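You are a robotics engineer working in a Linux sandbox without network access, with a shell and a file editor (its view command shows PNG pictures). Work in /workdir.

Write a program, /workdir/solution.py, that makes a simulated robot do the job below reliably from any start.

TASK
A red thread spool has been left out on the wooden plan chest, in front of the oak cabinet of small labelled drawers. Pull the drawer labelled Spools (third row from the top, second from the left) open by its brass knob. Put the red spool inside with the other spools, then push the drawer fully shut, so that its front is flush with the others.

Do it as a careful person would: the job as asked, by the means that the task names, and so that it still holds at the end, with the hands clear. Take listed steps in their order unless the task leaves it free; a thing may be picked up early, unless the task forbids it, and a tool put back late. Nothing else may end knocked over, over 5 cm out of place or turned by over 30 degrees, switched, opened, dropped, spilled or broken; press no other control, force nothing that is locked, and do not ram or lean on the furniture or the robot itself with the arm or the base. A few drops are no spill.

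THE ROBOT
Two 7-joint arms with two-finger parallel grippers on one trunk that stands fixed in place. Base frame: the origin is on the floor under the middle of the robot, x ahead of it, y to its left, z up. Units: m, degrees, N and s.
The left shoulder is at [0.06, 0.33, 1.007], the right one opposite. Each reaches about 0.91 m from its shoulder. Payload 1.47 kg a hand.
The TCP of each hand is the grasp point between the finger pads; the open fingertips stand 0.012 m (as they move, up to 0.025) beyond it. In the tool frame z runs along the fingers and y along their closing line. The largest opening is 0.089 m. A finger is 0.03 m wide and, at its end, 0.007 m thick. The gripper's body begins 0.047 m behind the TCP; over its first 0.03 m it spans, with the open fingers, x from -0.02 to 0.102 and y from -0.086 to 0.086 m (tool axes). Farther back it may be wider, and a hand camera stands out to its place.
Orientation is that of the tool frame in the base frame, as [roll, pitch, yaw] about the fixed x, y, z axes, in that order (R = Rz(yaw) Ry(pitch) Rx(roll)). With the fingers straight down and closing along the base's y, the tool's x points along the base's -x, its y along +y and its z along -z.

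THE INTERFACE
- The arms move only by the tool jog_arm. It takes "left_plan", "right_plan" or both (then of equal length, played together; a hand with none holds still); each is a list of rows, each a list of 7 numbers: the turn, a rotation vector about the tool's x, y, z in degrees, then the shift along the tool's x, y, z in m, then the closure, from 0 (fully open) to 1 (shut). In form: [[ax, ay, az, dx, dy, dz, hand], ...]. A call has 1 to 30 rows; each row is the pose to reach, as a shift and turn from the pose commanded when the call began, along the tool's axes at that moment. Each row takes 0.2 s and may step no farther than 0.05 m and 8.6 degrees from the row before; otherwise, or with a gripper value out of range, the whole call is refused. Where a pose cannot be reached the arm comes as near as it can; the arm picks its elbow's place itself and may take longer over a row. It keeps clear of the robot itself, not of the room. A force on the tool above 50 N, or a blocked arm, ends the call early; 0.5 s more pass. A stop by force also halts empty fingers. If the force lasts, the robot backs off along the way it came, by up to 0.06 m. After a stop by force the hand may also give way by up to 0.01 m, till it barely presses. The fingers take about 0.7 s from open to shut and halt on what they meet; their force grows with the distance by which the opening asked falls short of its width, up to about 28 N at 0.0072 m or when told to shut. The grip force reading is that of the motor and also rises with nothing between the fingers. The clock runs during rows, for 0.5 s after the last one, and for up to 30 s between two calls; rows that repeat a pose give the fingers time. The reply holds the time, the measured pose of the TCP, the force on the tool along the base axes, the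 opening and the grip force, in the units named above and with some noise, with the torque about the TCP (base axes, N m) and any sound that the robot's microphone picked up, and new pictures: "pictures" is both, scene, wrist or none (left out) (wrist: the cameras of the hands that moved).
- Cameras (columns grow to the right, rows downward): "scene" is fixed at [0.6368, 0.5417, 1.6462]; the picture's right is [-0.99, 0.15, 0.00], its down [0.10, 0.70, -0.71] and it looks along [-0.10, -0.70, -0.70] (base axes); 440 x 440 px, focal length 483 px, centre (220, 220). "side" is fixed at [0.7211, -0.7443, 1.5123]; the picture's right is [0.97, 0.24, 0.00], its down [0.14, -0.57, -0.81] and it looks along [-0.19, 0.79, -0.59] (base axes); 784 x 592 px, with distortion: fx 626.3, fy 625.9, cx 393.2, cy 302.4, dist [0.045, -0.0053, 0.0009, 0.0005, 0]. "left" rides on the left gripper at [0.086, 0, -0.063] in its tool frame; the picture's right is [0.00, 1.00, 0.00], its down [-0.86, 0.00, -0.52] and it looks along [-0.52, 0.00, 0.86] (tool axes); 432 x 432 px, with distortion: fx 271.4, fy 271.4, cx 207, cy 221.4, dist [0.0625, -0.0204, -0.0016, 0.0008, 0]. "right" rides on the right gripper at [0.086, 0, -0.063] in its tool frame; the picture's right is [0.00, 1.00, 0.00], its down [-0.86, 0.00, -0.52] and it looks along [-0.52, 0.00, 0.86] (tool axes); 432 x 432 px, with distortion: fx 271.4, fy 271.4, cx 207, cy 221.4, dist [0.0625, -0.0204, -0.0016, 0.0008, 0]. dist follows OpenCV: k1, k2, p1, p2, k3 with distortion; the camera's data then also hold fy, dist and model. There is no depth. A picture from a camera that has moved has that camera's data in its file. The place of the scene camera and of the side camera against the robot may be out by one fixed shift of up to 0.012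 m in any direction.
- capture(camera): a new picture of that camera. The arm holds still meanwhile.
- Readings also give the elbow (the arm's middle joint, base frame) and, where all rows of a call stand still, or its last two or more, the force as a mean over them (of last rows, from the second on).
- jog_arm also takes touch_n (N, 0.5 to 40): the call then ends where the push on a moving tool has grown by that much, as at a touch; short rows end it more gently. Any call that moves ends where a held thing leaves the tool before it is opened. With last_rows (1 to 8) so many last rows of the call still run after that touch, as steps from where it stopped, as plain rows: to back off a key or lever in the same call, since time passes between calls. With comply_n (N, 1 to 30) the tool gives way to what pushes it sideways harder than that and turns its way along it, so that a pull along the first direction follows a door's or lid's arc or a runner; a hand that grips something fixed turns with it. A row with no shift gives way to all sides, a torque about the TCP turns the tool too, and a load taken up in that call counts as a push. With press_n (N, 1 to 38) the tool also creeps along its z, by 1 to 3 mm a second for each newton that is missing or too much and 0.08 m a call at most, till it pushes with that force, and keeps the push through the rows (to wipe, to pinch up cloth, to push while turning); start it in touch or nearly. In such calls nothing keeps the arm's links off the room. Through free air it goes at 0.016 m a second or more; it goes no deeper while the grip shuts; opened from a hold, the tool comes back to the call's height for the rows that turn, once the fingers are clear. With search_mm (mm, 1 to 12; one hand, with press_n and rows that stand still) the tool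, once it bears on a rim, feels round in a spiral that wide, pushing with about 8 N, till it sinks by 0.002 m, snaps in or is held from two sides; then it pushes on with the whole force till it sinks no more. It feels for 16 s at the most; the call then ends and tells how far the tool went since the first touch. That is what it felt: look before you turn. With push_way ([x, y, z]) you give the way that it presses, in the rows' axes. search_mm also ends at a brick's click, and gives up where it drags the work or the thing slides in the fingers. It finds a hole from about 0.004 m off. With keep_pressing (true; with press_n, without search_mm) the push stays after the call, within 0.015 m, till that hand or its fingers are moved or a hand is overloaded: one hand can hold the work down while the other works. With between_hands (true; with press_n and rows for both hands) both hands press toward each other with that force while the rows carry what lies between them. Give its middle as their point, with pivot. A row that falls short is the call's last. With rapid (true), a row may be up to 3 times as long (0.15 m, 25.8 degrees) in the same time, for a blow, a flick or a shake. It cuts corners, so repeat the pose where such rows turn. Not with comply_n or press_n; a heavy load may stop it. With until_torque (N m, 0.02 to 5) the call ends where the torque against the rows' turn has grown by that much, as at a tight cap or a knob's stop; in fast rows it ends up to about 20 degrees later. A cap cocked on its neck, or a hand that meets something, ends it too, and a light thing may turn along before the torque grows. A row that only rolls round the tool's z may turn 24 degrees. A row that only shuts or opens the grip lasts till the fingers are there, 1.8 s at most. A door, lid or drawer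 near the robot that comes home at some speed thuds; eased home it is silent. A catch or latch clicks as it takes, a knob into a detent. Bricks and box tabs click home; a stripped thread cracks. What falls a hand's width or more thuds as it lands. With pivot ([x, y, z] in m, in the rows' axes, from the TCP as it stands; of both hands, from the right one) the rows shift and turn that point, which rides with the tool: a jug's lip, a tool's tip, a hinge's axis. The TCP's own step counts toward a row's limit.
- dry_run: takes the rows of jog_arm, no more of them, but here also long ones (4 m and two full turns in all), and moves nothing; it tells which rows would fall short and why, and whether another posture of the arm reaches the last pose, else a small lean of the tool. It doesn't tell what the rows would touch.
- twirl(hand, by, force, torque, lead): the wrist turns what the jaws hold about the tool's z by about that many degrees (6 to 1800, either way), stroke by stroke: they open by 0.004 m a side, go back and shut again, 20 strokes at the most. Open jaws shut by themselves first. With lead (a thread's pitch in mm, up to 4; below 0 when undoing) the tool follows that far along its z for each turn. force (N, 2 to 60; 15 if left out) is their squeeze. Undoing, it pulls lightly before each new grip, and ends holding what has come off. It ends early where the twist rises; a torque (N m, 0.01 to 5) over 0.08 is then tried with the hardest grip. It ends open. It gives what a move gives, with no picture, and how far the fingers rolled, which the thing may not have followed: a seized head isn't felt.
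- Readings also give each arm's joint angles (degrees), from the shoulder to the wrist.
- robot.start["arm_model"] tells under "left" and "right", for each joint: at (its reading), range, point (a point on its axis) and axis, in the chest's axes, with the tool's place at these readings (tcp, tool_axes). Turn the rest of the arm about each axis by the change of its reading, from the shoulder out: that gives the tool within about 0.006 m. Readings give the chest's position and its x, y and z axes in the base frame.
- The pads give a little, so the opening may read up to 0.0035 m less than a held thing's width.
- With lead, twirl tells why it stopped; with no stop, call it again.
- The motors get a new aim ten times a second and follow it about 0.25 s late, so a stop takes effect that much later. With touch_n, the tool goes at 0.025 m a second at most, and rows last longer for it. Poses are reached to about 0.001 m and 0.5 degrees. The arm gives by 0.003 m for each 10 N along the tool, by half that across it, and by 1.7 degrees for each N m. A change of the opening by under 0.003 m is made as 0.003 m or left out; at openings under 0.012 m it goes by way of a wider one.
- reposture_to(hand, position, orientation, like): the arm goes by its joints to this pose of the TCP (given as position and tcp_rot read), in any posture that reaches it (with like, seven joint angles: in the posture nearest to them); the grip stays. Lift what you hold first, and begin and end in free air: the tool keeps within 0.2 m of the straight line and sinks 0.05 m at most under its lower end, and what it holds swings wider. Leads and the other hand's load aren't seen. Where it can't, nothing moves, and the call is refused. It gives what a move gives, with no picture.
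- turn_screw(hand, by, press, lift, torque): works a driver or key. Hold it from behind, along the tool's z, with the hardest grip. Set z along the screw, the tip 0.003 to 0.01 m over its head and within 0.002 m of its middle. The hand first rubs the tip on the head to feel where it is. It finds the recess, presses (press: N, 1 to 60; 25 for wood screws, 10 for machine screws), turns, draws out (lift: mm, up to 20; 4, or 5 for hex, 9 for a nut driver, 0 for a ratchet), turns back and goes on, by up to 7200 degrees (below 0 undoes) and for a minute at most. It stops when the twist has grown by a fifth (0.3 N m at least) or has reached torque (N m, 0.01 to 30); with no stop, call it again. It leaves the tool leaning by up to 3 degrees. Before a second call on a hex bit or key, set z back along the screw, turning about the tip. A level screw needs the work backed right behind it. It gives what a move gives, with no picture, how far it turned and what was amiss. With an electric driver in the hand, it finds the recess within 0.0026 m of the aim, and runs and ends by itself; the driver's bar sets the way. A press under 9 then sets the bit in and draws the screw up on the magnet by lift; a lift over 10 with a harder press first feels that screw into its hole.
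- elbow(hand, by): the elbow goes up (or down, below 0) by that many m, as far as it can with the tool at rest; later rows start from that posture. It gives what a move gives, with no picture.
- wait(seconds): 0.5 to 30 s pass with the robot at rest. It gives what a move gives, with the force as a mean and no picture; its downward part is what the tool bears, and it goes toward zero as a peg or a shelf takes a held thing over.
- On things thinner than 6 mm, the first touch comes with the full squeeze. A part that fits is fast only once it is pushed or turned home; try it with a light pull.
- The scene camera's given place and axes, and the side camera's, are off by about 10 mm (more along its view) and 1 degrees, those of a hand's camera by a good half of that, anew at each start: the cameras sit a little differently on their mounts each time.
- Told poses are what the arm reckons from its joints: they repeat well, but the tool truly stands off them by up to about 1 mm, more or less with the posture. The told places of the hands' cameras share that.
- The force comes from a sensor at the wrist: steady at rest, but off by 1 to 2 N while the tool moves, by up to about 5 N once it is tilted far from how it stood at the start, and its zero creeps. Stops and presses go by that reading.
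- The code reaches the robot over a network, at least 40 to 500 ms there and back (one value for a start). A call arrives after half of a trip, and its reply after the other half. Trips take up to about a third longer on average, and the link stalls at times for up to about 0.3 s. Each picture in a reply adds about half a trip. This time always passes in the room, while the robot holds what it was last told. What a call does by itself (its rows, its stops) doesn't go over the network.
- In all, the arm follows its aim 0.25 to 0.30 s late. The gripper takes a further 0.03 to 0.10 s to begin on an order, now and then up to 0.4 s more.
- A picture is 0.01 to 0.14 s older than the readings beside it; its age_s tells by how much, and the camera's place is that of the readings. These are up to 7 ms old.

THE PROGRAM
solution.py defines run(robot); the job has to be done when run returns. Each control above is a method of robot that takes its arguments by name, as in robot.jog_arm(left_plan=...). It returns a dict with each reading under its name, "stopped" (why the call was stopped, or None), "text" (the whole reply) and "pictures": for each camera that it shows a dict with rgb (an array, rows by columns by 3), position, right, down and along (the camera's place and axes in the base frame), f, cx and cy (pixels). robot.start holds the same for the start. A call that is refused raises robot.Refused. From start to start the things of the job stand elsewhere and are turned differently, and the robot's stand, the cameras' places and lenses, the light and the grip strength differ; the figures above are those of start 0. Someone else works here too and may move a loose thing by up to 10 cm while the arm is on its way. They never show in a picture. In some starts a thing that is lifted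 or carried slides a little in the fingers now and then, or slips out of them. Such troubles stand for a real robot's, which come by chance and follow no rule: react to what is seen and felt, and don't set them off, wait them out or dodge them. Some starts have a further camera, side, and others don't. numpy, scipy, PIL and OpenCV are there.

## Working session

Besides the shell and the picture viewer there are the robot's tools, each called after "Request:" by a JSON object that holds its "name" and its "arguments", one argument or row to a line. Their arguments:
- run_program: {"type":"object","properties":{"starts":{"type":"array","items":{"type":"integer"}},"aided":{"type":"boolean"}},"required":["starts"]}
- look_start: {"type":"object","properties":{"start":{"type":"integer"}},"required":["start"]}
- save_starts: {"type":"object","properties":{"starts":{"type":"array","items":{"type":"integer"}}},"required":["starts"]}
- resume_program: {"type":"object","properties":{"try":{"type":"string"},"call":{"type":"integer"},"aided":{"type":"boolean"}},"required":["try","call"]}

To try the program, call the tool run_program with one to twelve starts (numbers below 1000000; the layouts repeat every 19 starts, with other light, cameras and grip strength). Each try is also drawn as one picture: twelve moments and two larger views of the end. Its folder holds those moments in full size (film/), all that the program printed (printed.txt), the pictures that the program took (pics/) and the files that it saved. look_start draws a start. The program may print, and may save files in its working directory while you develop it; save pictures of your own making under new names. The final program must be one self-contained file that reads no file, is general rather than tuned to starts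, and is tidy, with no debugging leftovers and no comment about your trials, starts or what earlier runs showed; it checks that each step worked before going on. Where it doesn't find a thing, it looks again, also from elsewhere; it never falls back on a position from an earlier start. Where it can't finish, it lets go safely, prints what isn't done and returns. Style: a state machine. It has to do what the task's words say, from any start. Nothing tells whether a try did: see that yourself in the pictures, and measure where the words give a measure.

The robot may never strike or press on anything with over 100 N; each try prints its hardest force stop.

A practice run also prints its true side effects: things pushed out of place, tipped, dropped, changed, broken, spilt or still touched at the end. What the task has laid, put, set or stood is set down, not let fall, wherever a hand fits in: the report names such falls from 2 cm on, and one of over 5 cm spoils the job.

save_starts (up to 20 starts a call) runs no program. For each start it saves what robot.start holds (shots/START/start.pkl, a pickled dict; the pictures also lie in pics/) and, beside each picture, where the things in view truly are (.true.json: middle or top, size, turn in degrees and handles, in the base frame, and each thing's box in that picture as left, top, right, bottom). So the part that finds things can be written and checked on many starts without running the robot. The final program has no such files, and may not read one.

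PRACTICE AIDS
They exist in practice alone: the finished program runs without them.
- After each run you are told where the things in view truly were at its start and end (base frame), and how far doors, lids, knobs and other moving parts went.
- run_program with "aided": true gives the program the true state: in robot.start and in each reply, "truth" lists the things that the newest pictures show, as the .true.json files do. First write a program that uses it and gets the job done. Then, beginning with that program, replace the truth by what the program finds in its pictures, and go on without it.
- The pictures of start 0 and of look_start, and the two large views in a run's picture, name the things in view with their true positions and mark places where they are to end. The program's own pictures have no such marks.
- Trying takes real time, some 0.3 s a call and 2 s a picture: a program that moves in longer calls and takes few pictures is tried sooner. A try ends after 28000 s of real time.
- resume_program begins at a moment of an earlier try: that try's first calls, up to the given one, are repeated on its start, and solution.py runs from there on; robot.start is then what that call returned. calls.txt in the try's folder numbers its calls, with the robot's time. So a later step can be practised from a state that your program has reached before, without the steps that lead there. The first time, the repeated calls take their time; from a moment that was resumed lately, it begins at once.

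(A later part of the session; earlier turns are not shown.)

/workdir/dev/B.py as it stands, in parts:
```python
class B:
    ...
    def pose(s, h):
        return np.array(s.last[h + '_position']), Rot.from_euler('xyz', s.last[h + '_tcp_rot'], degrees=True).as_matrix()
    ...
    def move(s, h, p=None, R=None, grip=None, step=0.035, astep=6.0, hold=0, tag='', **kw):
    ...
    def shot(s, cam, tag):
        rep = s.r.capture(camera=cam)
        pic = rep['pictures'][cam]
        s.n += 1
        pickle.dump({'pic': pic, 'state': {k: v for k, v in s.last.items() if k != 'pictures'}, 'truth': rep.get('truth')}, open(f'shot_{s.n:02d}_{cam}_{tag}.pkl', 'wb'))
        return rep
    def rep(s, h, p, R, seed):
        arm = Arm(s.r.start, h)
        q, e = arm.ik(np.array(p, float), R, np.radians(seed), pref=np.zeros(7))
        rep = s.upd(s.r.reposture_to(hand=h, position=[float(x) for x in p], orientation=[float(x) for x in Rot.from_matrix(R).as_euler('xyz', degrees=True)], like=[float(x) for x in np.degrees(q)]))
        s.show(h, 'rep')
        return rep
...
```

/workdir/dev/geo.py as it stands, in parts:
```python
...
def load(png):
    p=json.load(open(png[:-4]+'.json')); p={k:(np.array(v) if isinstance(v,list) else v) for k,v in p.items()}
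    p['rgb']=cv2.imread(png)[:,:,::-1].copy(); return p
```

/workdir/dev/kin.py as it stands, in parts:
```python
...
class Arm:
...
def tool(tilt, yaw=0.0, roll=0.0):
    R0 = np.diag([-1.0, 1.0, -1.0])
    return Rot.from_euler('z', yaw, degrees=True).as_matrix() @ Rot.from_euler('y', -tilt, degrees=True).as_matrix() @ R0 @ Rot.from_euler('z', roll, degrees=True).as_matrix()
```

View /workdir/dev/a.png

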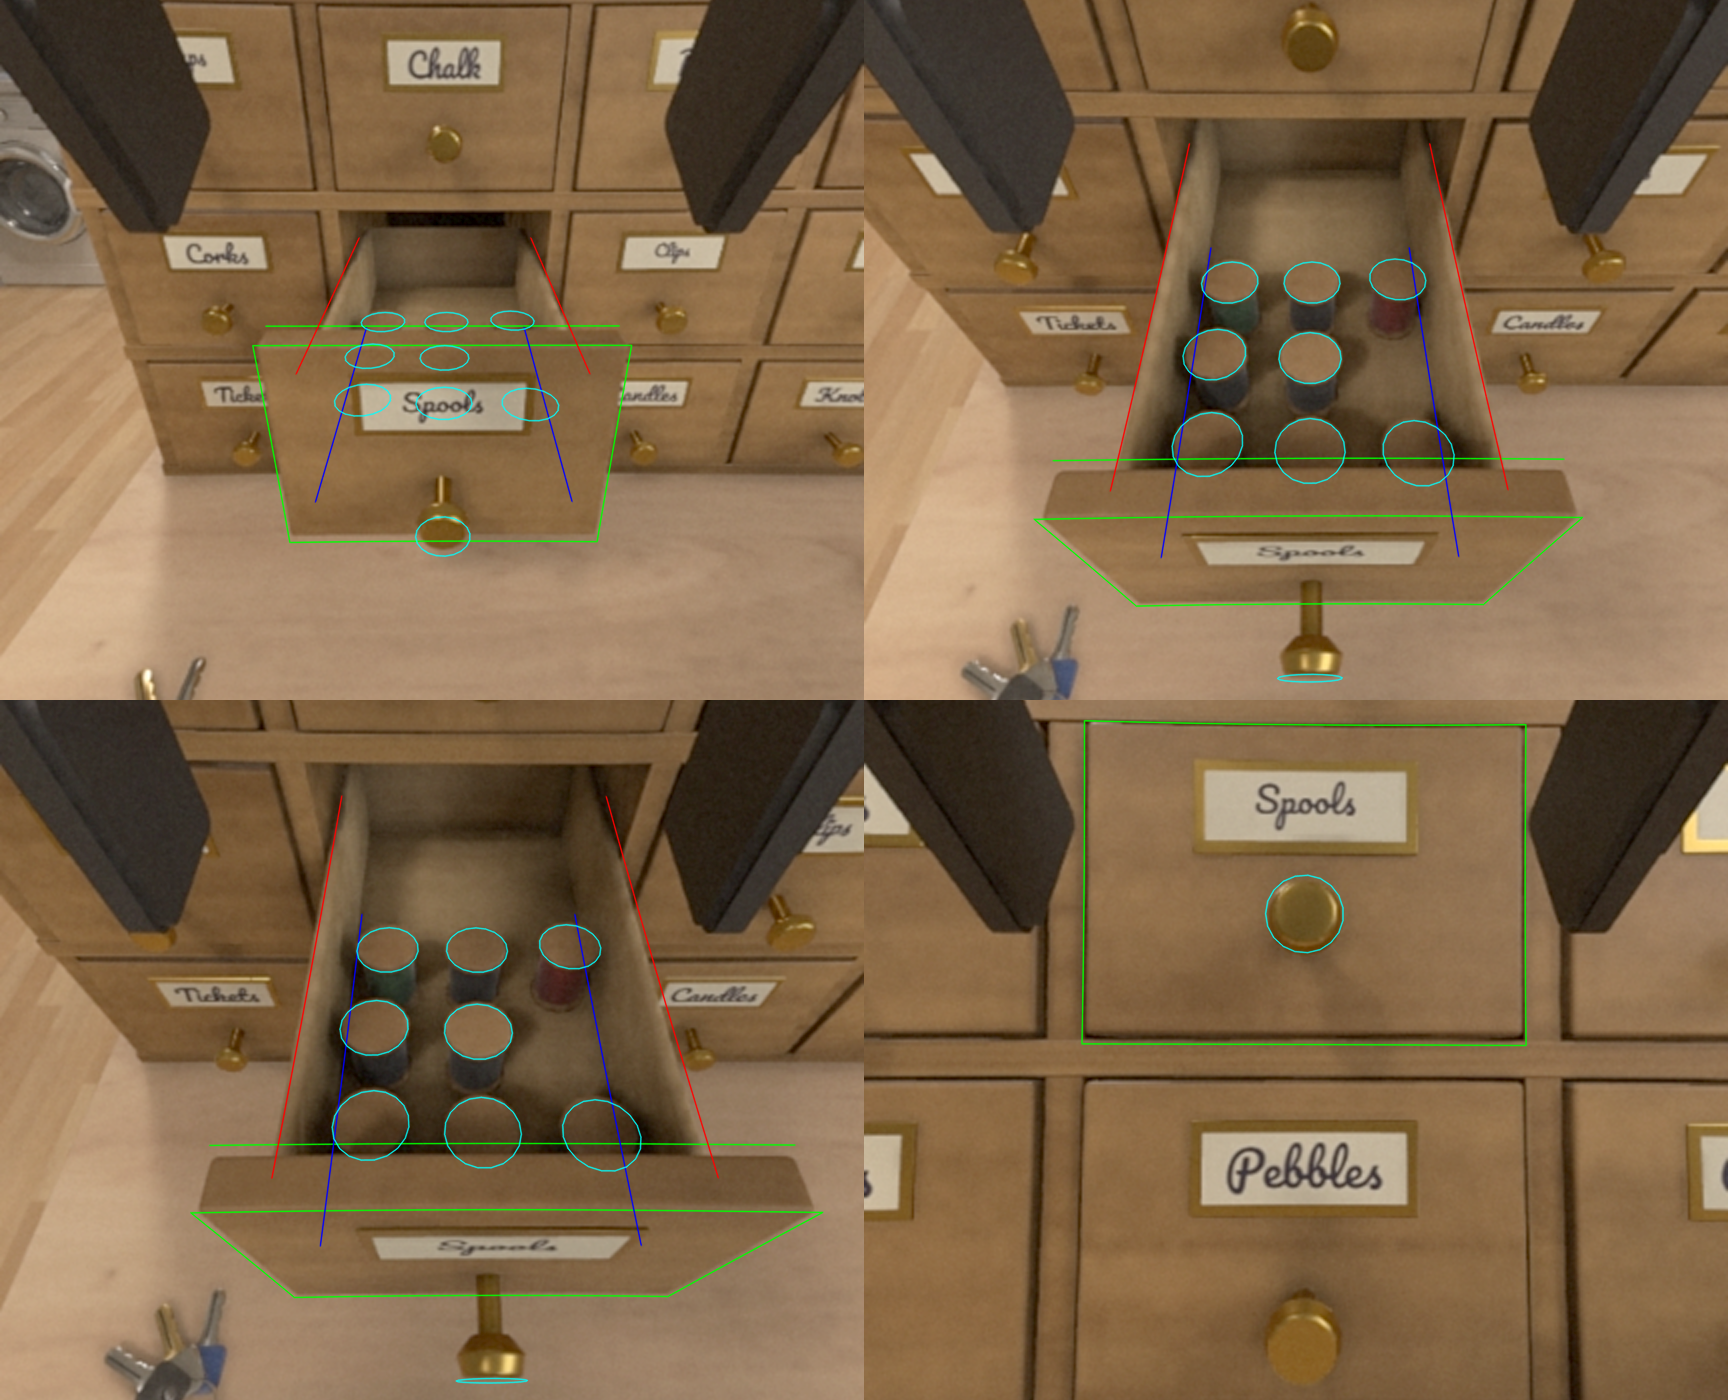

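```bash
cd /workdir; cat > dev/t4.py <<'EOF'
import sys; sys.path.insert(0,'dev')
from kin import *
import pickle, itertools
s=pickle.load(open('shots/0/start.pkl','rb'))
L=Arm(s,'left'); Rr=Arm(s,'right')
def ik(arm,p,R,seed):
    q,e=arm.ik(np.array(p),R,np.radians(seed),pref=np.zeros(7)); return round(float(e),3),np.degrees(q).round()
print('knob')
for tilt in (80,):
  for y in (0.073,0.173):
    for x in (0.85,0.80,0.59,0.50):
        print(tilt,y,x,ik(L,[x,y,0.905],tool(tilt,0,180),[20,20,0,120,20,-50,0]))
print('right pick')
for lean in (25,30,35,45):
    for p in ([0.66,-0.25,0.785],[0.785,-0.15,0.785],[0.6,-0.1,0.785],[0.66,-0.02,0.785]):
        az=np.degrees(np.arctan2(p[1]+0.33,p[0]-0.06))
        print(lean,p,ik(Rr,p,tool(lean,az,180),[20,30,0,90,0,30,0]))
def boxpts(lo,hi,st=0.004):
    ax=[np.linspace(a,b,max(2,int((b-a)/st)+1)) for a,b in zip(lo,hi)]
    G=np.stack(np.meshgrid(*ax,indexing='ij'),-1).reshape(-1,3)
    return G[((G==lo)|(G==hi)).sum(1)>=2]
def hand(g):
    h=g/2; P=[]
    for sg in(1,-1):
        f=[boxpts([-.016,h,-.022],[.016,h+.007,.0235]),boxpts([-.008,h,-.022],[.008,h+.012,.014]),boxpts([-.014,h,-.05],[.014,h+.016,-.022])]
        t=np.linspace(0,1,12)[:,None]
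        for x in(-.007,.007):
            f.append(np.array([x,h+.014,-.02])*(1-t)+t*np.array([x,h+.051,-.045])); f.append(np.array([x,.053,-.07])*(1-t)+t*np.array([x,h+.051,-.045]))
        P.append(np.vstack(f)*[1,sg,1])
    P+=[boxpts([-.022,-.053,-.1],[.028,.053,-.047]),boxpts([-.037,-.05,-.2],[.037,.05,-.1],.01),boxpts([-.058,-.017,-.125],[-.035,.017,-.083]),boxpts([.068,-.017,-.102],[.106,.017,-.06])]
    return np.vstack(P)
def sdb(P,lo,hi):
    d=np.maximum(np.array(lo)-P,P-np.array(hi)); return (np.linalg.norm(np.maximum(d,0),axis=1)+np.minimum(d.max(1),0)).min()
def sdc(P,c):
    d=np.c_[np.hypot(P[:,0]-c[0],P[:,1]-c[1])-0.014,P[:,2]-0.911]; return (np.linalg.norm(np.maximum(d,0),axis=1)+np.minimum(d.max(1),0)).min()
Fx,Y,op=0.8775,0.123,0.207
f=Fx-op
sp=[(f+a-0.6475,Y+b-0.073) for a,b in [[0.694, 0.073],[0.697, 0.114],[0.693, 0.03],[0.739, 0.073],[0.741, 0.116],[0.785, 0.072],[0.785, 0.113],[0.787, 0.029]]]
H=hand(0.034); sh=np.array([0.06,0.33,1.007])
out=[]
for az,lean,side in itertools.product(range(-90,-39,5),range(15,41,5),(0,5,10)):
    R=tool(lean,az,180); hz=np.array([np.cos(np.radians(az)),np.sin(np.radians(az)),0])
    R=Rot.from_rotvec(hz*np.radians(side)).as_matrix()@R
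    best=None
    for dx,dy in itertools.product(np.arange(-0.009,0.0091,0.003),np.arange(-0.002,0.0121,0.002)):
        c=np.array([f+0.0925+dx,Y-0.043+dy,0.875])
        up=Rot.from_rotvec(hz*np.radians(side)).as_matrix()[:,2]
        tcp=c+up*0.031-R[:,2]*0.017
        P=tcp+H@R.T
        cl=[sdb(P,[f,Y-.07,.866],[f+.013,Y+.07,.969]),min(sdb(P,[f,Y-.067,.866],[Fx,Y-.0615,.943]),sdb(P,[f,Y+.0615,.866],[Fx,Y+.067,.943])),min(sdc(P[P[:,2]<0.93],q) for q in sp),sdb(P,[Fx-.029,-1,0],[2,1,1.2]),min(np.hypot(c[0]-q[0],c[1]-q[1])-0.028 for q in sp),c[1]-0.014-(Y-.0615)]
        if best is None or min(cl)>best[0]: best=(min(cl),dx,dy,np.array(cl)*1000,tcp)
    rr=[]
    for dz in(0,0.045):
        w=best[4]+[0,0,dz]-R[:,2]*0.247-sh; a=w@R[:,2]; rr.append(np.hypot(a,np.linalg.norm(w-a*R[:,2])-0.076))
    out.append((az,lean,side,best,rr))
for az,lean,side,b,rr in sorted(out,key=lambda o:-o[3][0]):
    if rr[1]<0.642 and b[0]>0.0025: print(az,lean,side,round(b[1],3),round(b[2],3),b[3].round(1),np.round(rr,3))
EOF
python3 dev/t4.py
```

```text
knob
80 0.073 0.85 (0.0, array([ 30.,  75.,  -0.,  51.,  53., -38., -41.]))
80 0.073 0.8 (0.0, array([ 31.,  63.,  -0.,  76.,  44., -47., -27.]))
80 0.073 0.59 (0.0, array([ 44.,  42.,   0., 126.,  47., -71.,  -9.]))
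80 0.073 0.5 (0.0, array([ 55.,  37.,   0., 139.,  56., -78.,  -3.]))
80 0.173 0.85 (0.0, array([ 19.,  63.,  -0.,  77.,  27., -43., -17.]))
80 0.173 0.8 (0.0, array([ 20.,  56.,  -0.,  93.,  25., -51., -13.]))
80 0.173 0.59 (0.0, array([ 30.,  37.,   0., 140.,  31., -77.,  -2.]))
80 0.173 0.5 (0.0, array([ 39.,  33.,   0., 154.,  39., -86.,   5.]))
right pick
25 [0.66, -0.25, 0.785] (0.0, array([  9.,  30.,  -1., 120.,   2.,   5.,  -2.]))
25 [0.785, -0.15, 0.785] (0.0, array([14., 53., -0., 78.,  0., 24., -0.]))
25 [0.6, -0.1, 0.785] (0.0, array([ 23.,  28.,   0., 124.,  -1.,   3.,   1.]))
25 [0.66, -0.02, 0.785] (0.0, array([ 27.,  40.,   0., 102.,  -1.,  13.,   1.]))
30 [0.66, -0.25, 0.785] (0.0, array([  8.,  31.,  -0., 123.,   3.,  -4.,  -3.]))
30 [0.785, -0.15, 0.785] (0.0, array([14., 51., -0., 84.,  1., 15., -0.]))
30 [0.6, -0.1, 0.785] (0.0, array([ 23.,  28.,  -0., 127.,  -1.,  -5.,   1.]))
30 [0.66, -0.02, 0.785] (0.0, array([ 27.,  40.,   0., 106.,  -2.,   5.,   1.]))
35 [0.66, -0.25, 0.785] (0.0, array([  7.,  31.,   0., 126.,   1., -12.,  -1.]))
35 [0.785, -0.15, 0.785] (0.0, array([14., 51., -0., 88.,  1.,  6., -1.]))
35 [0.6, -0.1, 0.785] (0.0, array([ 23.,  29.,  -0., 130.,  -0., -14.,   0.]))
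35 [0.66, -0.02, 0.785] (0.0, array([ 27.,  40.,   0., 109.,  -2.,  -4.,   2.]))
45 [0.66, -0.25, 0.785] (0.0, array([  8.,  35.,  -0., 129.,  -0., -30.,   0.]))
45 [0.785, -0.15, 0.785] (0.0, array([ 14.,  52.,   0.,  94.,   1., -11.,  -1.]))
45 [0.6, -0.1, 0.785] (0.0, array([ 23.,  34.,   0., 133.,   0., -32.,  -0.]))
45 [0.66, -0.02, 0.785] (0.0, array([ 27.,  43.,  -0., 113.,  -0., -21.,   0.]))
-90 25 10 0.009 0.008 [ 5.9  9.3  4.9 24.2  8.4 12.5] [0.615 0.625]
-90 15 10 0.009 0.01 [ 5.4 11.4  4.8 25.   6.5 14.5] [0.624 0.635]
-90 20 10 0.009 0.01 [ 5.6 11.2  4.8 24.6  6.5 14.5] [0.619 0.63 ]
-85 35 5 0.006 0.01 [ 7.7  9.4  4.7 22.1  5.7 14.5] [0.614 0.623]
-85 30 5 0.006 0.01 [ 7.7  9.1  4.7 21.8  5.7 14.5] [0.62  0.629]
-85 35 0 0.0 0.008 [ 8.2  7.6  4.7 20.4  7.  12.5] [0.629 0.638]
-85 20 5 0.003 0.01 [ 5.1  9.   4.6 24.2  5.2 14.5] [0.63  0.641]
-85 25 5 0.003 0.01 [ 4.9  9.   4.6 24.6  5.2 14.5] [0.623 0.633]
-90 35 5 0.003 0.01 [ 7.3 11.   4.5 21.5  5.2 14.5] [0.624 0.632]
-90 30 5 0.003 0.01 [ 7.1 11.4  4.4 21.8  5.2 14.5] [0.627 0.637]
-85 25 10 0.009 0.006 [ 4.4  4.8  4.6 27.1 10.3 10.5] [0.607 0.617]
-85 30 10 0.009 0.006 [ 4.4  4.9  4.7 27.1 10.3 10.5] [0.602 0.611]
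-85 35 10 0.009 0.006 [ 4.3  5.1  4.8 26.8 10.3 10.5] [0.597 0.606]
-85 20 10 0.009 0.006 [ 4.3  4.8  4.4 26.9 10.3 10.5] [0.614 0.624]
-85 15 10 0.009 0.008 [ 4.4  6.9  4.3 26.6  8.4 12.5] [0.621 0.632]
-90 40 5 0.003 0.008 [ 7.5  4.7  4.2 21.2  7.2 12.5] [0.621 0.629]
-90 30 10 0.009 0.006 [ 6.2  7.4  4.1 23.6 10.3 10.5] [0.612 0.621]
-80 35 5 0.006 0.008 [ 4.9  5.2  3.9 25.3  7.7 12.5] [0.603 0.611]
-80 30 0 0.0 0.008 [ 6.1  5.5  3.9 22.9  7.  12.5] [0.625 0.635]
-80 30 5 0.006 0.008 [ 5.4  5.   3.8 24.7  7.7 12.5] [0.61  0.619]
-80 35 0 0.003 0.008 [ 8.4  5.8  3.8 20.7  7.2 12.5] [0.62  0.629]
-85 40 0 0.003 0.01 [10.8  6.2  3.7 17.8  5.2 14.5] [0.626 0.634]
-80 25 5 0.006 0.008 [ 5.9  4.9  3.7 24.   7.7 12.5] [0.618 0.628]
-75 15 5 0.003 0.01 [ 3.7  5.1  3.9 27.3  5.2 14.5] [0.629 0.64 ]
-90 35 10 0.009 0.006 [ 6.6  7.5  3.7 23.  10.3 10.5] [0.609 0.617]
-85 40 5 0.003 0.01 [ 4.7  4.5  3.6 25.2  5.2 14.5] [0.607 0.614]
-80 20 5 0.006 0.008 [ 6.5  4.9  3.6 23.2  7.7 12.5] [0.627 0.638]
-90 40 10 0.006 0.01 [ 4.1  4.4  3.5 25.4  5.7 14.5] [0.604 0.611]
-80 40 5 0.006 0.012 [ 4.6  3.8  3.2 25.9  3.8 16.5] [0.596 0.604]
-80 15 10 0.009 0.008 [ 3.4  4.6  3.2 28.   8.4 12.5] [0.617 0.628]
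-80 40 0 0.003 0.01 [ 7.7  4.7  3.2 21.5  5.2 14.5] [0.612 0.62 ]
-80 20 10 0.009 0.008 [ 2.9  4.5  3.4 28.8  8.4 12.5] [0.608 0.618]
-85 40 10 0.009 0.012 [ 4.4  4.2  2.8 26.5  4.6 16.5] [0.593 0.6  ]
-75 35 5 0.006 0.008 [ 2.8  3.3  2.7 29.   7.7 12.5] [0.592 0.6  ]
-75 20 5 0.003 0.008 [ 2.6  3.   4.5 28.6  7.2 12.5] [0.618 0.629]
-75 25 0 0.003 0.012 [ 8.4  7.6  2.6 22.   3.3 16.5] [0.627 0.638]
```

```bash
cd /workdir; cat dev/kin.py dev/B.py > solution.py; cat >> solution.py <<'EOF'

def run(robot):
    b = B(robot); log = []
    def show(h, tag=''):
        L = b.last; log.append(f"{tag} {L['time_s']} {h} {L[h+'_position']} {L[h+'_tcp_rot']} F{L[h+'_wrist_force']} g{L[h+'_finger_gap']} q{np.round(L[h+'_joint angles']).astype(int)} {(L['stopped'] or '')[:60]} {'SHORT' if 'reach' in L['text'] else ''}")
        open('log.txt', 'w').write('\n'.join(log))
    b.show = show
    T = {t['name']: t for t in robot.start['truth']}
    K = np.array(T['spools drawer']['handles'][0]); S = np.array(T['thread spool']['centre'])
    def spool():
        c = [np.array(t['centre']) for t in b.r.capture(camera='scene')['truth'] if t['name'] == 'thread spool' and t['centre'][2] < 0.8]
        return c[0] if c else S
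    b.move('right', [0.42, -0.2, 1.2], tool(45)); b.shot('right', 'v1')
    b.rep('right', [0.40, -0.36, 1.12], tool(25, 0, 180), [0, 0, 0, 110, 0, 60, 0]); b.shot('right', 'v2')
    b.move('left', [0.45, 0.15, 1.2], tool(50)); b.shot('left', 'v1')
    b.rep('left', [0.5, K[1], 1.05], tool(80, 0, 180), [40, 20, 0, 140, 40, -50, 0]); b.shot('left', 'v2')
    b.move('left', K + [-0.15, 0, 0.05], tool(80, 0, 180)); b.shot('left', 'v3')
    R = tool(80, 0, 180)
    b.move('left', K + [-0.05, 0, 0.003], R, grip=0.5, hold=2); b.shot('left', 'v4')
    b.move('left', K + [-0.010, 0, 0.002], R, step=0.005, touch_n=6, hold=1)
    b.move('left', grip=1.0, hold=2)
    p, _ = b.pose('left')
    b.move('left', p - [0.1, 0, 0], R, step=0.005, hold=2, tag='pull')
    b.move('left', p - [0.206, 0, 0], R, step=0.005, hold=2, tag='pull')
    b.move('left', grip=0.5, hold=2)
    b.move('left', p + [-0.26, 0, 0], R)
    b.move('left', p + [-0.30, 0, 0.13], R, grip=0.0); b.shot('left', 'open')
    b.rep('left', [K[0] - 0.28, K[1], 1.1], tool(30, -20, 180), [20, 0, 0, 110, 0, 40, 0]); b.shot('left', 'top0')
    b.move('left', [K[0] - 0.16, K[1], 1.03], tool(35, -20, 180)); b.shot('left', 'top1')
    b.move('left', [K[0] - 0.11, K[1], 1.0], tool(35, -45, 180)); b.shot('left', 'top2')
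    b.move('left', [K[0] - 0.10, K[1] - 0.02, 1.0], tool(35, -75, 180)); b.shot('left', 'top3')
    b.move('left', [K[0] - 0.28, K[1] + 0.1, 1.1], tool(30, -20, 180))
    b.move('left', [0.42, 0.4, 1.12], tool(25, 0, 180))
    def pick(h, S, az):
        R = tool(30, az, 180); G = S + [0, 0, 0.013] - R[:, 2] * 0.016
        hz = np.array([np.cos(np.radians(az)), np.sin(np.radians(az)), 0])
        b.move(h, G - 0.17 * hz + [0, 0, 0.25], R, grip=0.0); b.shot(h, 'far')
        b.move(h, G - 0.12 * hz + [0, 0, 0.08], R); b.shot(h, 'near')
        b.move(h, G - 0.045 * R[:, 2], R, grip=0.35, hold=2); b.shot(h, 'over')
        b.move(h, G, R, step=0.005, touch_n=5, hold=1); b.shot(h, 'at')
        b.move(h, grip=1.0, hold=2); b.shot(h, 'held')
        b.move(h, G + [0, 0, 0.02], R, step=0.01, hold=1); b.shot(h, 'lift')
        return R, G
    az = np.degrees(np.arctan2(S[1] + 0.33, S[0] - 0.06))
    R, G = pick('right', S, az)
    M = np.array([K[0] - 0.15, K[1] - 0.21, S[2]])
    az = np.degrees(np.arctan2(M[1] + 0.33, M[0] - 0.06)); R = tool(30, az, 180); G = M + [0, 0, 0.013] - R[:, 2] * 0.016
    b.move('right', G + [0, 0, 0.015], R, step=0.015, hold=1)
    b.move('right', G - [0, 0, 0.005], R, step=0.001, touch_n=2.5, tag='down')
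    b.move('right', grip=0.5, hold=2)
    b.move('right', G - 0.1 * R[:, 2], R); b.shot('right', 'left_it')
    b.move('right', [0.45, -0.2, 1.05], R)
    b.move('right', [0.40, -0.40, 1.12], tool(25, 0, 180))
    b.move('left', [0.45, 0.1, 1.1], tool(30, -30, 180))
    R, G = pick('left', M, -28)
    b.move('left', G + [-0.03, 0, 0.23], R, step=0.02)
    R = tool(30, -80, 180); C = np.array([K[0] + 0.0235 - 0.206 + 0.0925, K[1] - 0.036, 0.893]); G = C + [0, 0, 0.013] - R[:, 2] * 0.016
    b.move('left', G + [-0.05, -0.01, 0.10], tool(30, -45, 180), step=0.015)
    b.move('left', G + [-0.01, 0, 0.075], tool(30, -70, 180), step=0.015)
    b.move('left', G + [0, 0, 0.045], R, step=0.01, hold=2); b.shot('left', 'above')
    b.move('left', G + [0, 0, 0.045], R, step=0.01, hold=2)
    b.move('left', G + [0, 0, 0.01], R, step=0.003, touch_n=3, tag='down')
    b.move('left', G - [0, 0, 0.005], R, step=0.001, touch_n=2.5, tag='down'); b.shot('left', 'set'); b.shot('scene', 'set'); b.shot('side', 'set')
    b.move('left', grip=0.62, hold=2); b.shot('left', 'rel')
    b.move('left', G + [0, 0, 0.045], R, step=0.005, touch_n=4)
    b.move('left', [K[0] - 0.11, K[1], 1.0], tool(35, -45, 180))
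    b.move('left', [K[0] - 0.16, K[1], 1.03], tool(35, -20, 180), grip=0.0); b.shot('left', 'top4')
    b.move('left', [K[0] - 0.3, K[1], 1.1], tool(30, -20, 180), grip=1.0)
    R = tool(80, 0, 180)
    b.rep('left', K + [-0.31, 0, 0.13], R, [40, 20, 0, 140, 40, -50, 0])
    b.move('left', K + [-0.27, 0, 0.004], R)
    b.move('left', K + [-0.045, 0, 0.004], R, step=0.005, touch_n=35, tag='push')
    b.move('left', K + [-0.02, 0, 0.004], R, step=0.001, touch_n=15, tag='push'); print(b.last['text'][-300:])
    b.move('left', K + [-0.15, 0, 0.05], R, grip=0.0); b.shot('left', 'shut')
EOF
```

```text
(no output)
```

Request:
{"name": "run_program", "arguments": {
  "starts": [1],
  "aided": true
}}

```text
start 1: the program ran to its end; ended at 156 s after 87 calls; force stops 0; side effects: none; picture: runs/006_start1/film.png
truly, at the start (base frame, m): spools drawer middle [0.983, 0.123, 0.897], slid to 0.0 (shut 0.0, open 0.21); thread spool middle [0.766, -0.2, 0.758], turned 0.0 degrees
truly, at the end (base frame, m): spools drawer middle [0.983, 0.123, 0.897], slid to 0.0 (shut 0.0, open 0.21); bunch of keys middle [0.706, 0.28, 0.743], turned 30.0 degrees; chalk drawer middle [0.983, 0.123, 1.012], slid to 0.0 (shut 0.0, open 0.21); clips drawer middle [0.983, -0.032, 0.897], slid to 0.0 (shut 0.0, open 0.21); corks drawer middle [0.983, 0.277, 0.897], slid to 0.0 (shut 0.0, open 0.21); bulbs drawer middle [0.983, -0.032, 1.012], slid to 0.0 (shut 0.0, open 0.21); stamps drawer middle [0.983, 0.277, 1.012], slid to 0.0 (shut 0.0, open 0.21); pebbles drawer middle [0.983, 0.123, 0.782], slid to 0.0 (shut 0.0, open 0.21); slides drawer middle [0.983, 0.123, 1.127], slid to 0.0 (shut 0.0, open 0.21); candles drawer middle [0.983, -0.032, 0.782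], slid to 0.0 (shut 0.0, open 0.21); tickets drawer middle [0.983, 0.277, 0.782], slid to 0.0 (shut 0.0, open 0.21); keys drawer middle [0.983, -0.032, 1.127], slid to 0.0 (shut 0.0, open 0.21); coins drawer middle [0.983, 0.277, 1.127], slid to 0.0 (shut 0.0, open 0.21); top plan chest drawer middle [0.805, -0.11, 0.636], slid to 0.0 (shut 0.0, open 0.513); fuses drawer middle [0.983, -0.188, 0.897], slid to 0.0 (shut 0.0, open 0.21); hooks drawer middle [0.983, -0.188, 1.012], slid to 0.0 (shut 0.0, open 0.21)
truly, parts that move: spools drawer slides from 0 (shut) to 210 (open) mm: 0 at the start, 0 to 205.5 on the way, 0 at the end; chalk drawer slides from 0 (shut) to 210 (open) mm: 0 at the start, 0 to 0 on the way, 0 at the end; corks drawer slides from 0 (shut) to 210 (open) mm: 0 at the start, 0 to 0 on the way, 0 at the end; clips drawer slides from 0 (shut) to 210 (open) mm: 0 at the start, 0 to 0 on the way, 0 at the end; stamps drawer slides from 0 (shut) to 210 (open) mm: 0 at the start, 0 to 0 on the way, 0 at the end; bulbs drawer slides from 0 (shut) to 210 (open) mm: 0 at the start, 0 to 0 on the way, 0 at the end; pebbles drawer slides from 0 (shut) to 210 (open) mm: 0 at the start, 0 to 0 on the way, 0 at the end; slides drawer slides from 0 (shut) to 210 (open) mm: 0 at the start, 0 to 0 on the way, 0 at the end
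he tool's z of: [340.0, -300.0]
chest position: [-0.0, -0.0, 1.007]
chest axes: [[1.0, 0.0, 0.0001], [0.0, 1.0, 0.0], [-0.0001, 0.0, 1.0]]
stopped in row 20 (left hand): the force on the tool changed by as much as was asked; the commanded pose now lies on the row's line, as far along as the tool got
```

```bash
cd /workdir; cat runs/006_start1/log.txt | sed 's/left/L/; s/right/R/; s/  */ /g; s/, /,/g' | cut -c1-150; python3 - <<'EOF'
import pickle,glob,cv2,numpy as np
ims=[]
for f in sorted(glob.glob('runs/006_start1/shot*')):
    d=pickle.load(open(f,'rb')); im=d['pic']['rgb'][:,:,::-1]
    im=cv2.resize(im,(300,300),interpolation=cv2.INTER_AREA); cv2.putText(im,f.split('shot_')[1][:-4],(3,15),0,0.5,(0,255,0)); ims.append(im)
    if 'top4' in f: print([ (t['centre'],t['tilt']) for t in d['truth'] if t['name']=='thread spool'])
while len(ims)%6: ims.append(ims[0]*0)
cv2.imwrite('dev/a.png',np.vstack([np.hstack(ims[i:i+6]) for i in range(0,len(ims),6)]))
EOF
```

```text
 2.4 R [0.4201,-0.2004,1.1999] [180.0,45.2,-179.8] F[1.9,0.4,1.1] g0.0888 q[ 52 -48 -12 134 -42 61 -130] 
rep 6.1 R [0.3994,-0.3601,1.1198] [179.9,-24.9,0.0] F[1.2,0.3,0.8] g0.0888 q[ -5 -46 -1 138 2 63 -7] 
 8.9 L [0.4497,0.1503,1.2004] [-179.7,49.9,-179.7] F[-0.1,1.3,-0.3] g0.0888 q[ 46 -38 -7 131 -44 52 -124] 
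rep 12.5 L [0.4997,0.1228,1.0502] [179.6,-80.0,0.4] F[0.8,2.5,0.1] g0.0888 q[ 49 5 4 148 59 -65 -23] 
 14.9 L [0.7051,0.1233,0.951] [180.0,-80.1,0.1] F[0.8,2.1,0.3] g0.0888 q[ 37 41 -8 114 36 -56 -10] 
 17.2 L [0.8033,0.1232,0.9038] [179.7,-80.1,0.3] F[0.9,2.3,0.1] g0.0448 q[ 32 60 -11 87 34 -46 -11] 
 20.2 L [0.8438,0.1227,0.9031] [-178.3,-79.8,-1.7] F[0.8,2.2,0.5] g0.0448 q[ 31 67 -14 73 38 -39 -14] 
 22.0 L [0.8437,0.1228,0.9031] [-178.4,-79.8,-1.6] F[0.5,3.7,0.1] g0.0212 q[ 31 67 -14 73 38 -39 -14] 
pull 27.1 L [0.7454,0.1228,0.9032] [180.0,-80.2,0.0] F[4.2,1.6,0.5] g0.0212 q[ 34 52 -8 102 34 -55 -8] 
pull 32.7 L [0.6379,0.1229,0.9029] [178.8,-79.9,1.2] F[5.1,2.6,0.4] g0.0212 q[ 38 42 -5 125 36 -68 -5] 
 34.6 L [0.6379,0.1229,0.9029] [178.8,-79.9,1.1] F[1.0,2.3,0.1] g0.0444 q[ 38 42 -5 125 36 -68 -5] 
 35.8 L [0.5819,0.1232,0.9037] [178.7,-79.9,1.2] F[0.7,2.3,0.3] g0.0444 q[ 41 39 -2 135 40 -74 -3] 
 37.3 L [0.5433,0.1217,1.0327] [-178.8,-79.7,-1.3] F[1.0,2.3,0.4] g0.0888 q[ 46 12 0 143 52 -63 -20] 
rep 40.7 L [0.5736,0.1234,1.0999] [179.8,-30.0,-20.0] F[-0.4,0.6,0.3] g0.0888 q[ 22 -7 0 115 -1 43 3] 
 43.3 L [0.6939,0.1228,1.0317] [-180.0,-35.0,-19.8] F[-0.7,0.6,0.5] g0.0888 q[ 19 14 -1 103 3 28 -4] 
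 46.1 L [0.7439,0.1233,0.9991] [-179.6,-35.1,-45.5] F[-0.9,0.3,1.1] g0.0888 q[ 4 28 12 87 20 37 -46] 
 48.2 L [0.7544,0.103,1.0] [179.5,-35.0,-74.8] F[-0.3,-0.2,1.5] g0.0888 q[ -2 45 20 58 19 64 -70] 
 52.0 L [0.5741,0.2216,1.0992] [-179.9,-30.0,-20.0] F[-0.5,0.4,0.3] g0.0888 q[ -6 -13 15 120 12 44 -17] 
 54.1 L [0.4184,0.3993,1.1198] [179.9,-25.4,0.3] F[-0.5,0.5,0.0] g0.0888 q[-15 -42 1 136 8 61 -17] 
 57.2 R [0.5911,-0.2333,1.0358] [-180.0,-30.0,10.2] F[1.3,0.5,0.4] g0.0888 q[ 0 -8 10 126 2 32 -2] 
 59.5 R [0.6409,-0.2222,0.8648] [-180.0,-30.0,10.2] F[1.7,0.8,0.9] g0.0888 q[ 4 17 6 126 -10 6 8] 
 62.3 R [0.7358,-0.2046,0.824] [180.0,-30.0,10.7] F[1.3,0.7,0.6] g0.058 q[ 6 37 5 103 -10 11 7] 
 65.5 R [0.7583,-0.2014,0.7849] [180.0,-30.0,10.7] F[1.2,0.7,0.9] g0.058 q[ 6 45 4 96 -10 10 7] 
 67.6 R [0.7582,-0.2014,0.7848] [180.0,-30.0,10.7] F[1.5,0.6,0.8] g0.0276 q[ 6 45 4 96 -10 9 7] 
 69.5 R [0.758,-0.2014,0.8051] [180.0,-29.9,10.2] F[1.2,0.4,0.2] g0.0276 q[ 6 43 4 96 -10 12 7] 
 72.5 R [0.6962,-0.09,0.7996] [179.9,-30.3,20.6] F[1.4,0.6,0.6] g0.0276 q[ 16 39 4 105 -12 7 10] 
down 76.9 R [0.6971,-0.0896,0.7848] [179.9,-30.2,20.6] F[1.4,0.6,0.8] g0.0276 q[ 17 41 3 104 -12 5 10] stopped in row 18 (right hand): the force on th
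 78.4 R [0.6971,-0.0895,0.7848] [179.9,-30.2,20.6] F[1.3,0.8,0.6] g0.0444 q[ 17 41 3 104 -12 5 10] 
 79.8 R [0.65,-0.1084,0.8717] [-179.8,-30.0,20.9] F[1.3,0.6,0.2] g0.0444 q[ 12 23 8 117 -10 11 7] 
 82.8 R [0.4504,-0.1994,1.0509] [-180.0,-29.9,20.6] F[1.5,0.9,0.6] g0.0444 q[ 8 -35 9 146 11 40 -11] 
 85.0 R [0.4006,-0.4003,1.1198] [180.0,-25.0,0.1] F[1.6,0.7,0.8] g0.0444 q[ -7 -45 -5 138 1 63 -12] 
 88.3 L [0.4496,0.1012,1.0994] [-179.9,-30.2,-30.2] F[-0.8,0.6,0.8] g0.0888 q[ 4 -30 22 132 18 46 -13] 
 90.2 L [0.5471,-0.003,1.0345] [179.8,-29.5,-28.0] F[-0.7,0.7,0.5] g0.0888 q[ -2 2 38 115 -9 34 13] 
 92.6 L [0.5922,-0.0275,0.8655] [-179.8,-30.2,-28.2] F[-0.8,0.3,0.7] g0.0888 q[ 10 28 24 112 -43 16 39] 
 95.4 L [0.677,-0.0731,0.8241] [-179.8,-30.2,-27.7] F[-1.0,0.6,0.5] g0.058 q[ 16 48 21 85 -42 23 34] 
 98.6 L [0.6973,-0.0829,0.7854] [179.7,-30.0,-27.9] F[-0.5,0.5,0.7] g0.058 q[ 18 56 20 77 -42 23 32] 
 100.7 L [0.6973,-0.0829,0.7856] [179.7,-30.0,-27.9] F[-0.7,0.5,0.9] g0.0268 q[ 18 56 20 77 -42 23 32] 
 102.4 L [0.6965,-0.0837,0.8045] [179.7,-30.0,-27.9] F[-0.4,0.7,0.1] g0.0268 q[ 17 54 21 77 -41 24 31] 
 105.8 L [0.6663,-0.084,1.0142] [-179.4,-29.7,-28.4] F[-0.8,0.4,0.3] g0.0268 q[ 13 35 32 76 -31 46 23] 
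 109.0 L [0.7121,0.0832,1.0203] [179.8,-30.2,-44.9] F[-1.2,-0.1,1.1] g0.0268 q[-19 33 48 86 -16 43 -18] 
 110.7 L [0.753,0.0965,0.9953] [-179.8,-30.1,-70.1] F[-0.4,0.0,1.2] g0.0268 q[-15 52 52 60 -16 62 -49] 
 112.7 L [0.7626,0.0949,0.963] [179.9,-29.8,-79.5] F[-0.3,0.0,1.3] g0.0268 q[ -9 61 51 46 -17 70 -60] 
 114.5 L [0.7627,0.0945,0.9657] [-179.9,-30.1,-80.4] F[-0.5,0.0,1.0] g0.0268 q[ -9 61 51 45 -17 71 -61] 
down 117.6 L [0.7624,0.0951,0.9294] [-180.0,-30.0,-79.9] F[-0.5,0.1,0.9] g0.0268 q[-12 62 51 52 -17 65 -61] 
down 120.9 L [0.7628,0.0952,0.9204] [-180.0,-30.0,-79.9] F[-0.2,-0.5,1.7] g0.0268 q[-12 62 51 53 -17 64 -61] stopped in row 13 (left hand): the force 
 123.4 L [0.7628,0.0952,0.9204] [-180.0,-30.0,-79.9] F[-0.3,-0.1,1.1] g0.0336 q[-12 62 51 53 -17 64 -61] 
 126.4 L [0.7626,0.0949,0.9649] [-180.0,-30.0,-79.9] F[-0.2,-0.1,1.3] g0.0336 q[ -9 61 50 46 -16 71 -61] 
 128.5 L [0.7443,0.1226,1.0003] [179.6,-34.9,-45.0] F[-0.6,0.3,0.9] g0.0336 q[-23 36 47 86 -12 37 -27] 
 131.0 L [0.6938,0.1237,1.0289] [-180.0,-34.9,-20.1] F[-0.7,0.9,0.4] g0.0888 q[-14 17 35 103 -16 29 8] 
 133.2 L [0.554,0.1223,1.0995] [180.0,-30.3,-20.0] F[-0.7,0.7,0.5] g0.0 q[-17 -14 36 118 11 43 -5] 
rep 136.9 L [0.5438,0.1228,1.0314] [-179.7,-80.0,-0.4] F[1.0,2.3,0.4] g0.0 q[ 43 12 2 143 51 -64 -20] 
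 138.5 L [0.5846,0.123,0.9051] [-179.6,-80.1,-0.2] F[1.1,2.4,0.1] g0.0 q[ 39 39 -1 134 40 -74 -4] 
push 149.1 L [0.8091,0.1231,0.9048] [-179.3,-80.0,-0.5] F[-3.6,4.0,0.5] g0.0 q[ 31 60 -10 84 35 -45 -13] 
push 153.8 L [0.8228,0.1234,0.9053] [177.1,-80.0,2.7] F[-2.7,3.3,1.0] g0.0 q[ 30 62 -10 80 35 -43 -12] stopped in row 20 (left hand): the force on the
 155.4 L [0.7047,0.1226,0.9499] [-179.9,-79.7,-0.4] F[0.8,2.4,0.0] g0.0888 q[ 35 40 -6 114 35 -56 -11] 
[([0.765, 0.087, 0.893], 0), ([0.718, 0.123, 0.893], 0), ([0.721, 0.164, 0.893], 0), ([0.718, 0.08, 0.893], 0), ([0.763, 0.123, 0.893], 0), ([0.765, 0.166, 0.893], 0), ([0.809, 0.122, 0.893], 0), ([0.81, 0.163, 0.893], 0), ([0.811, 0.079, 0.893], 0)]
```

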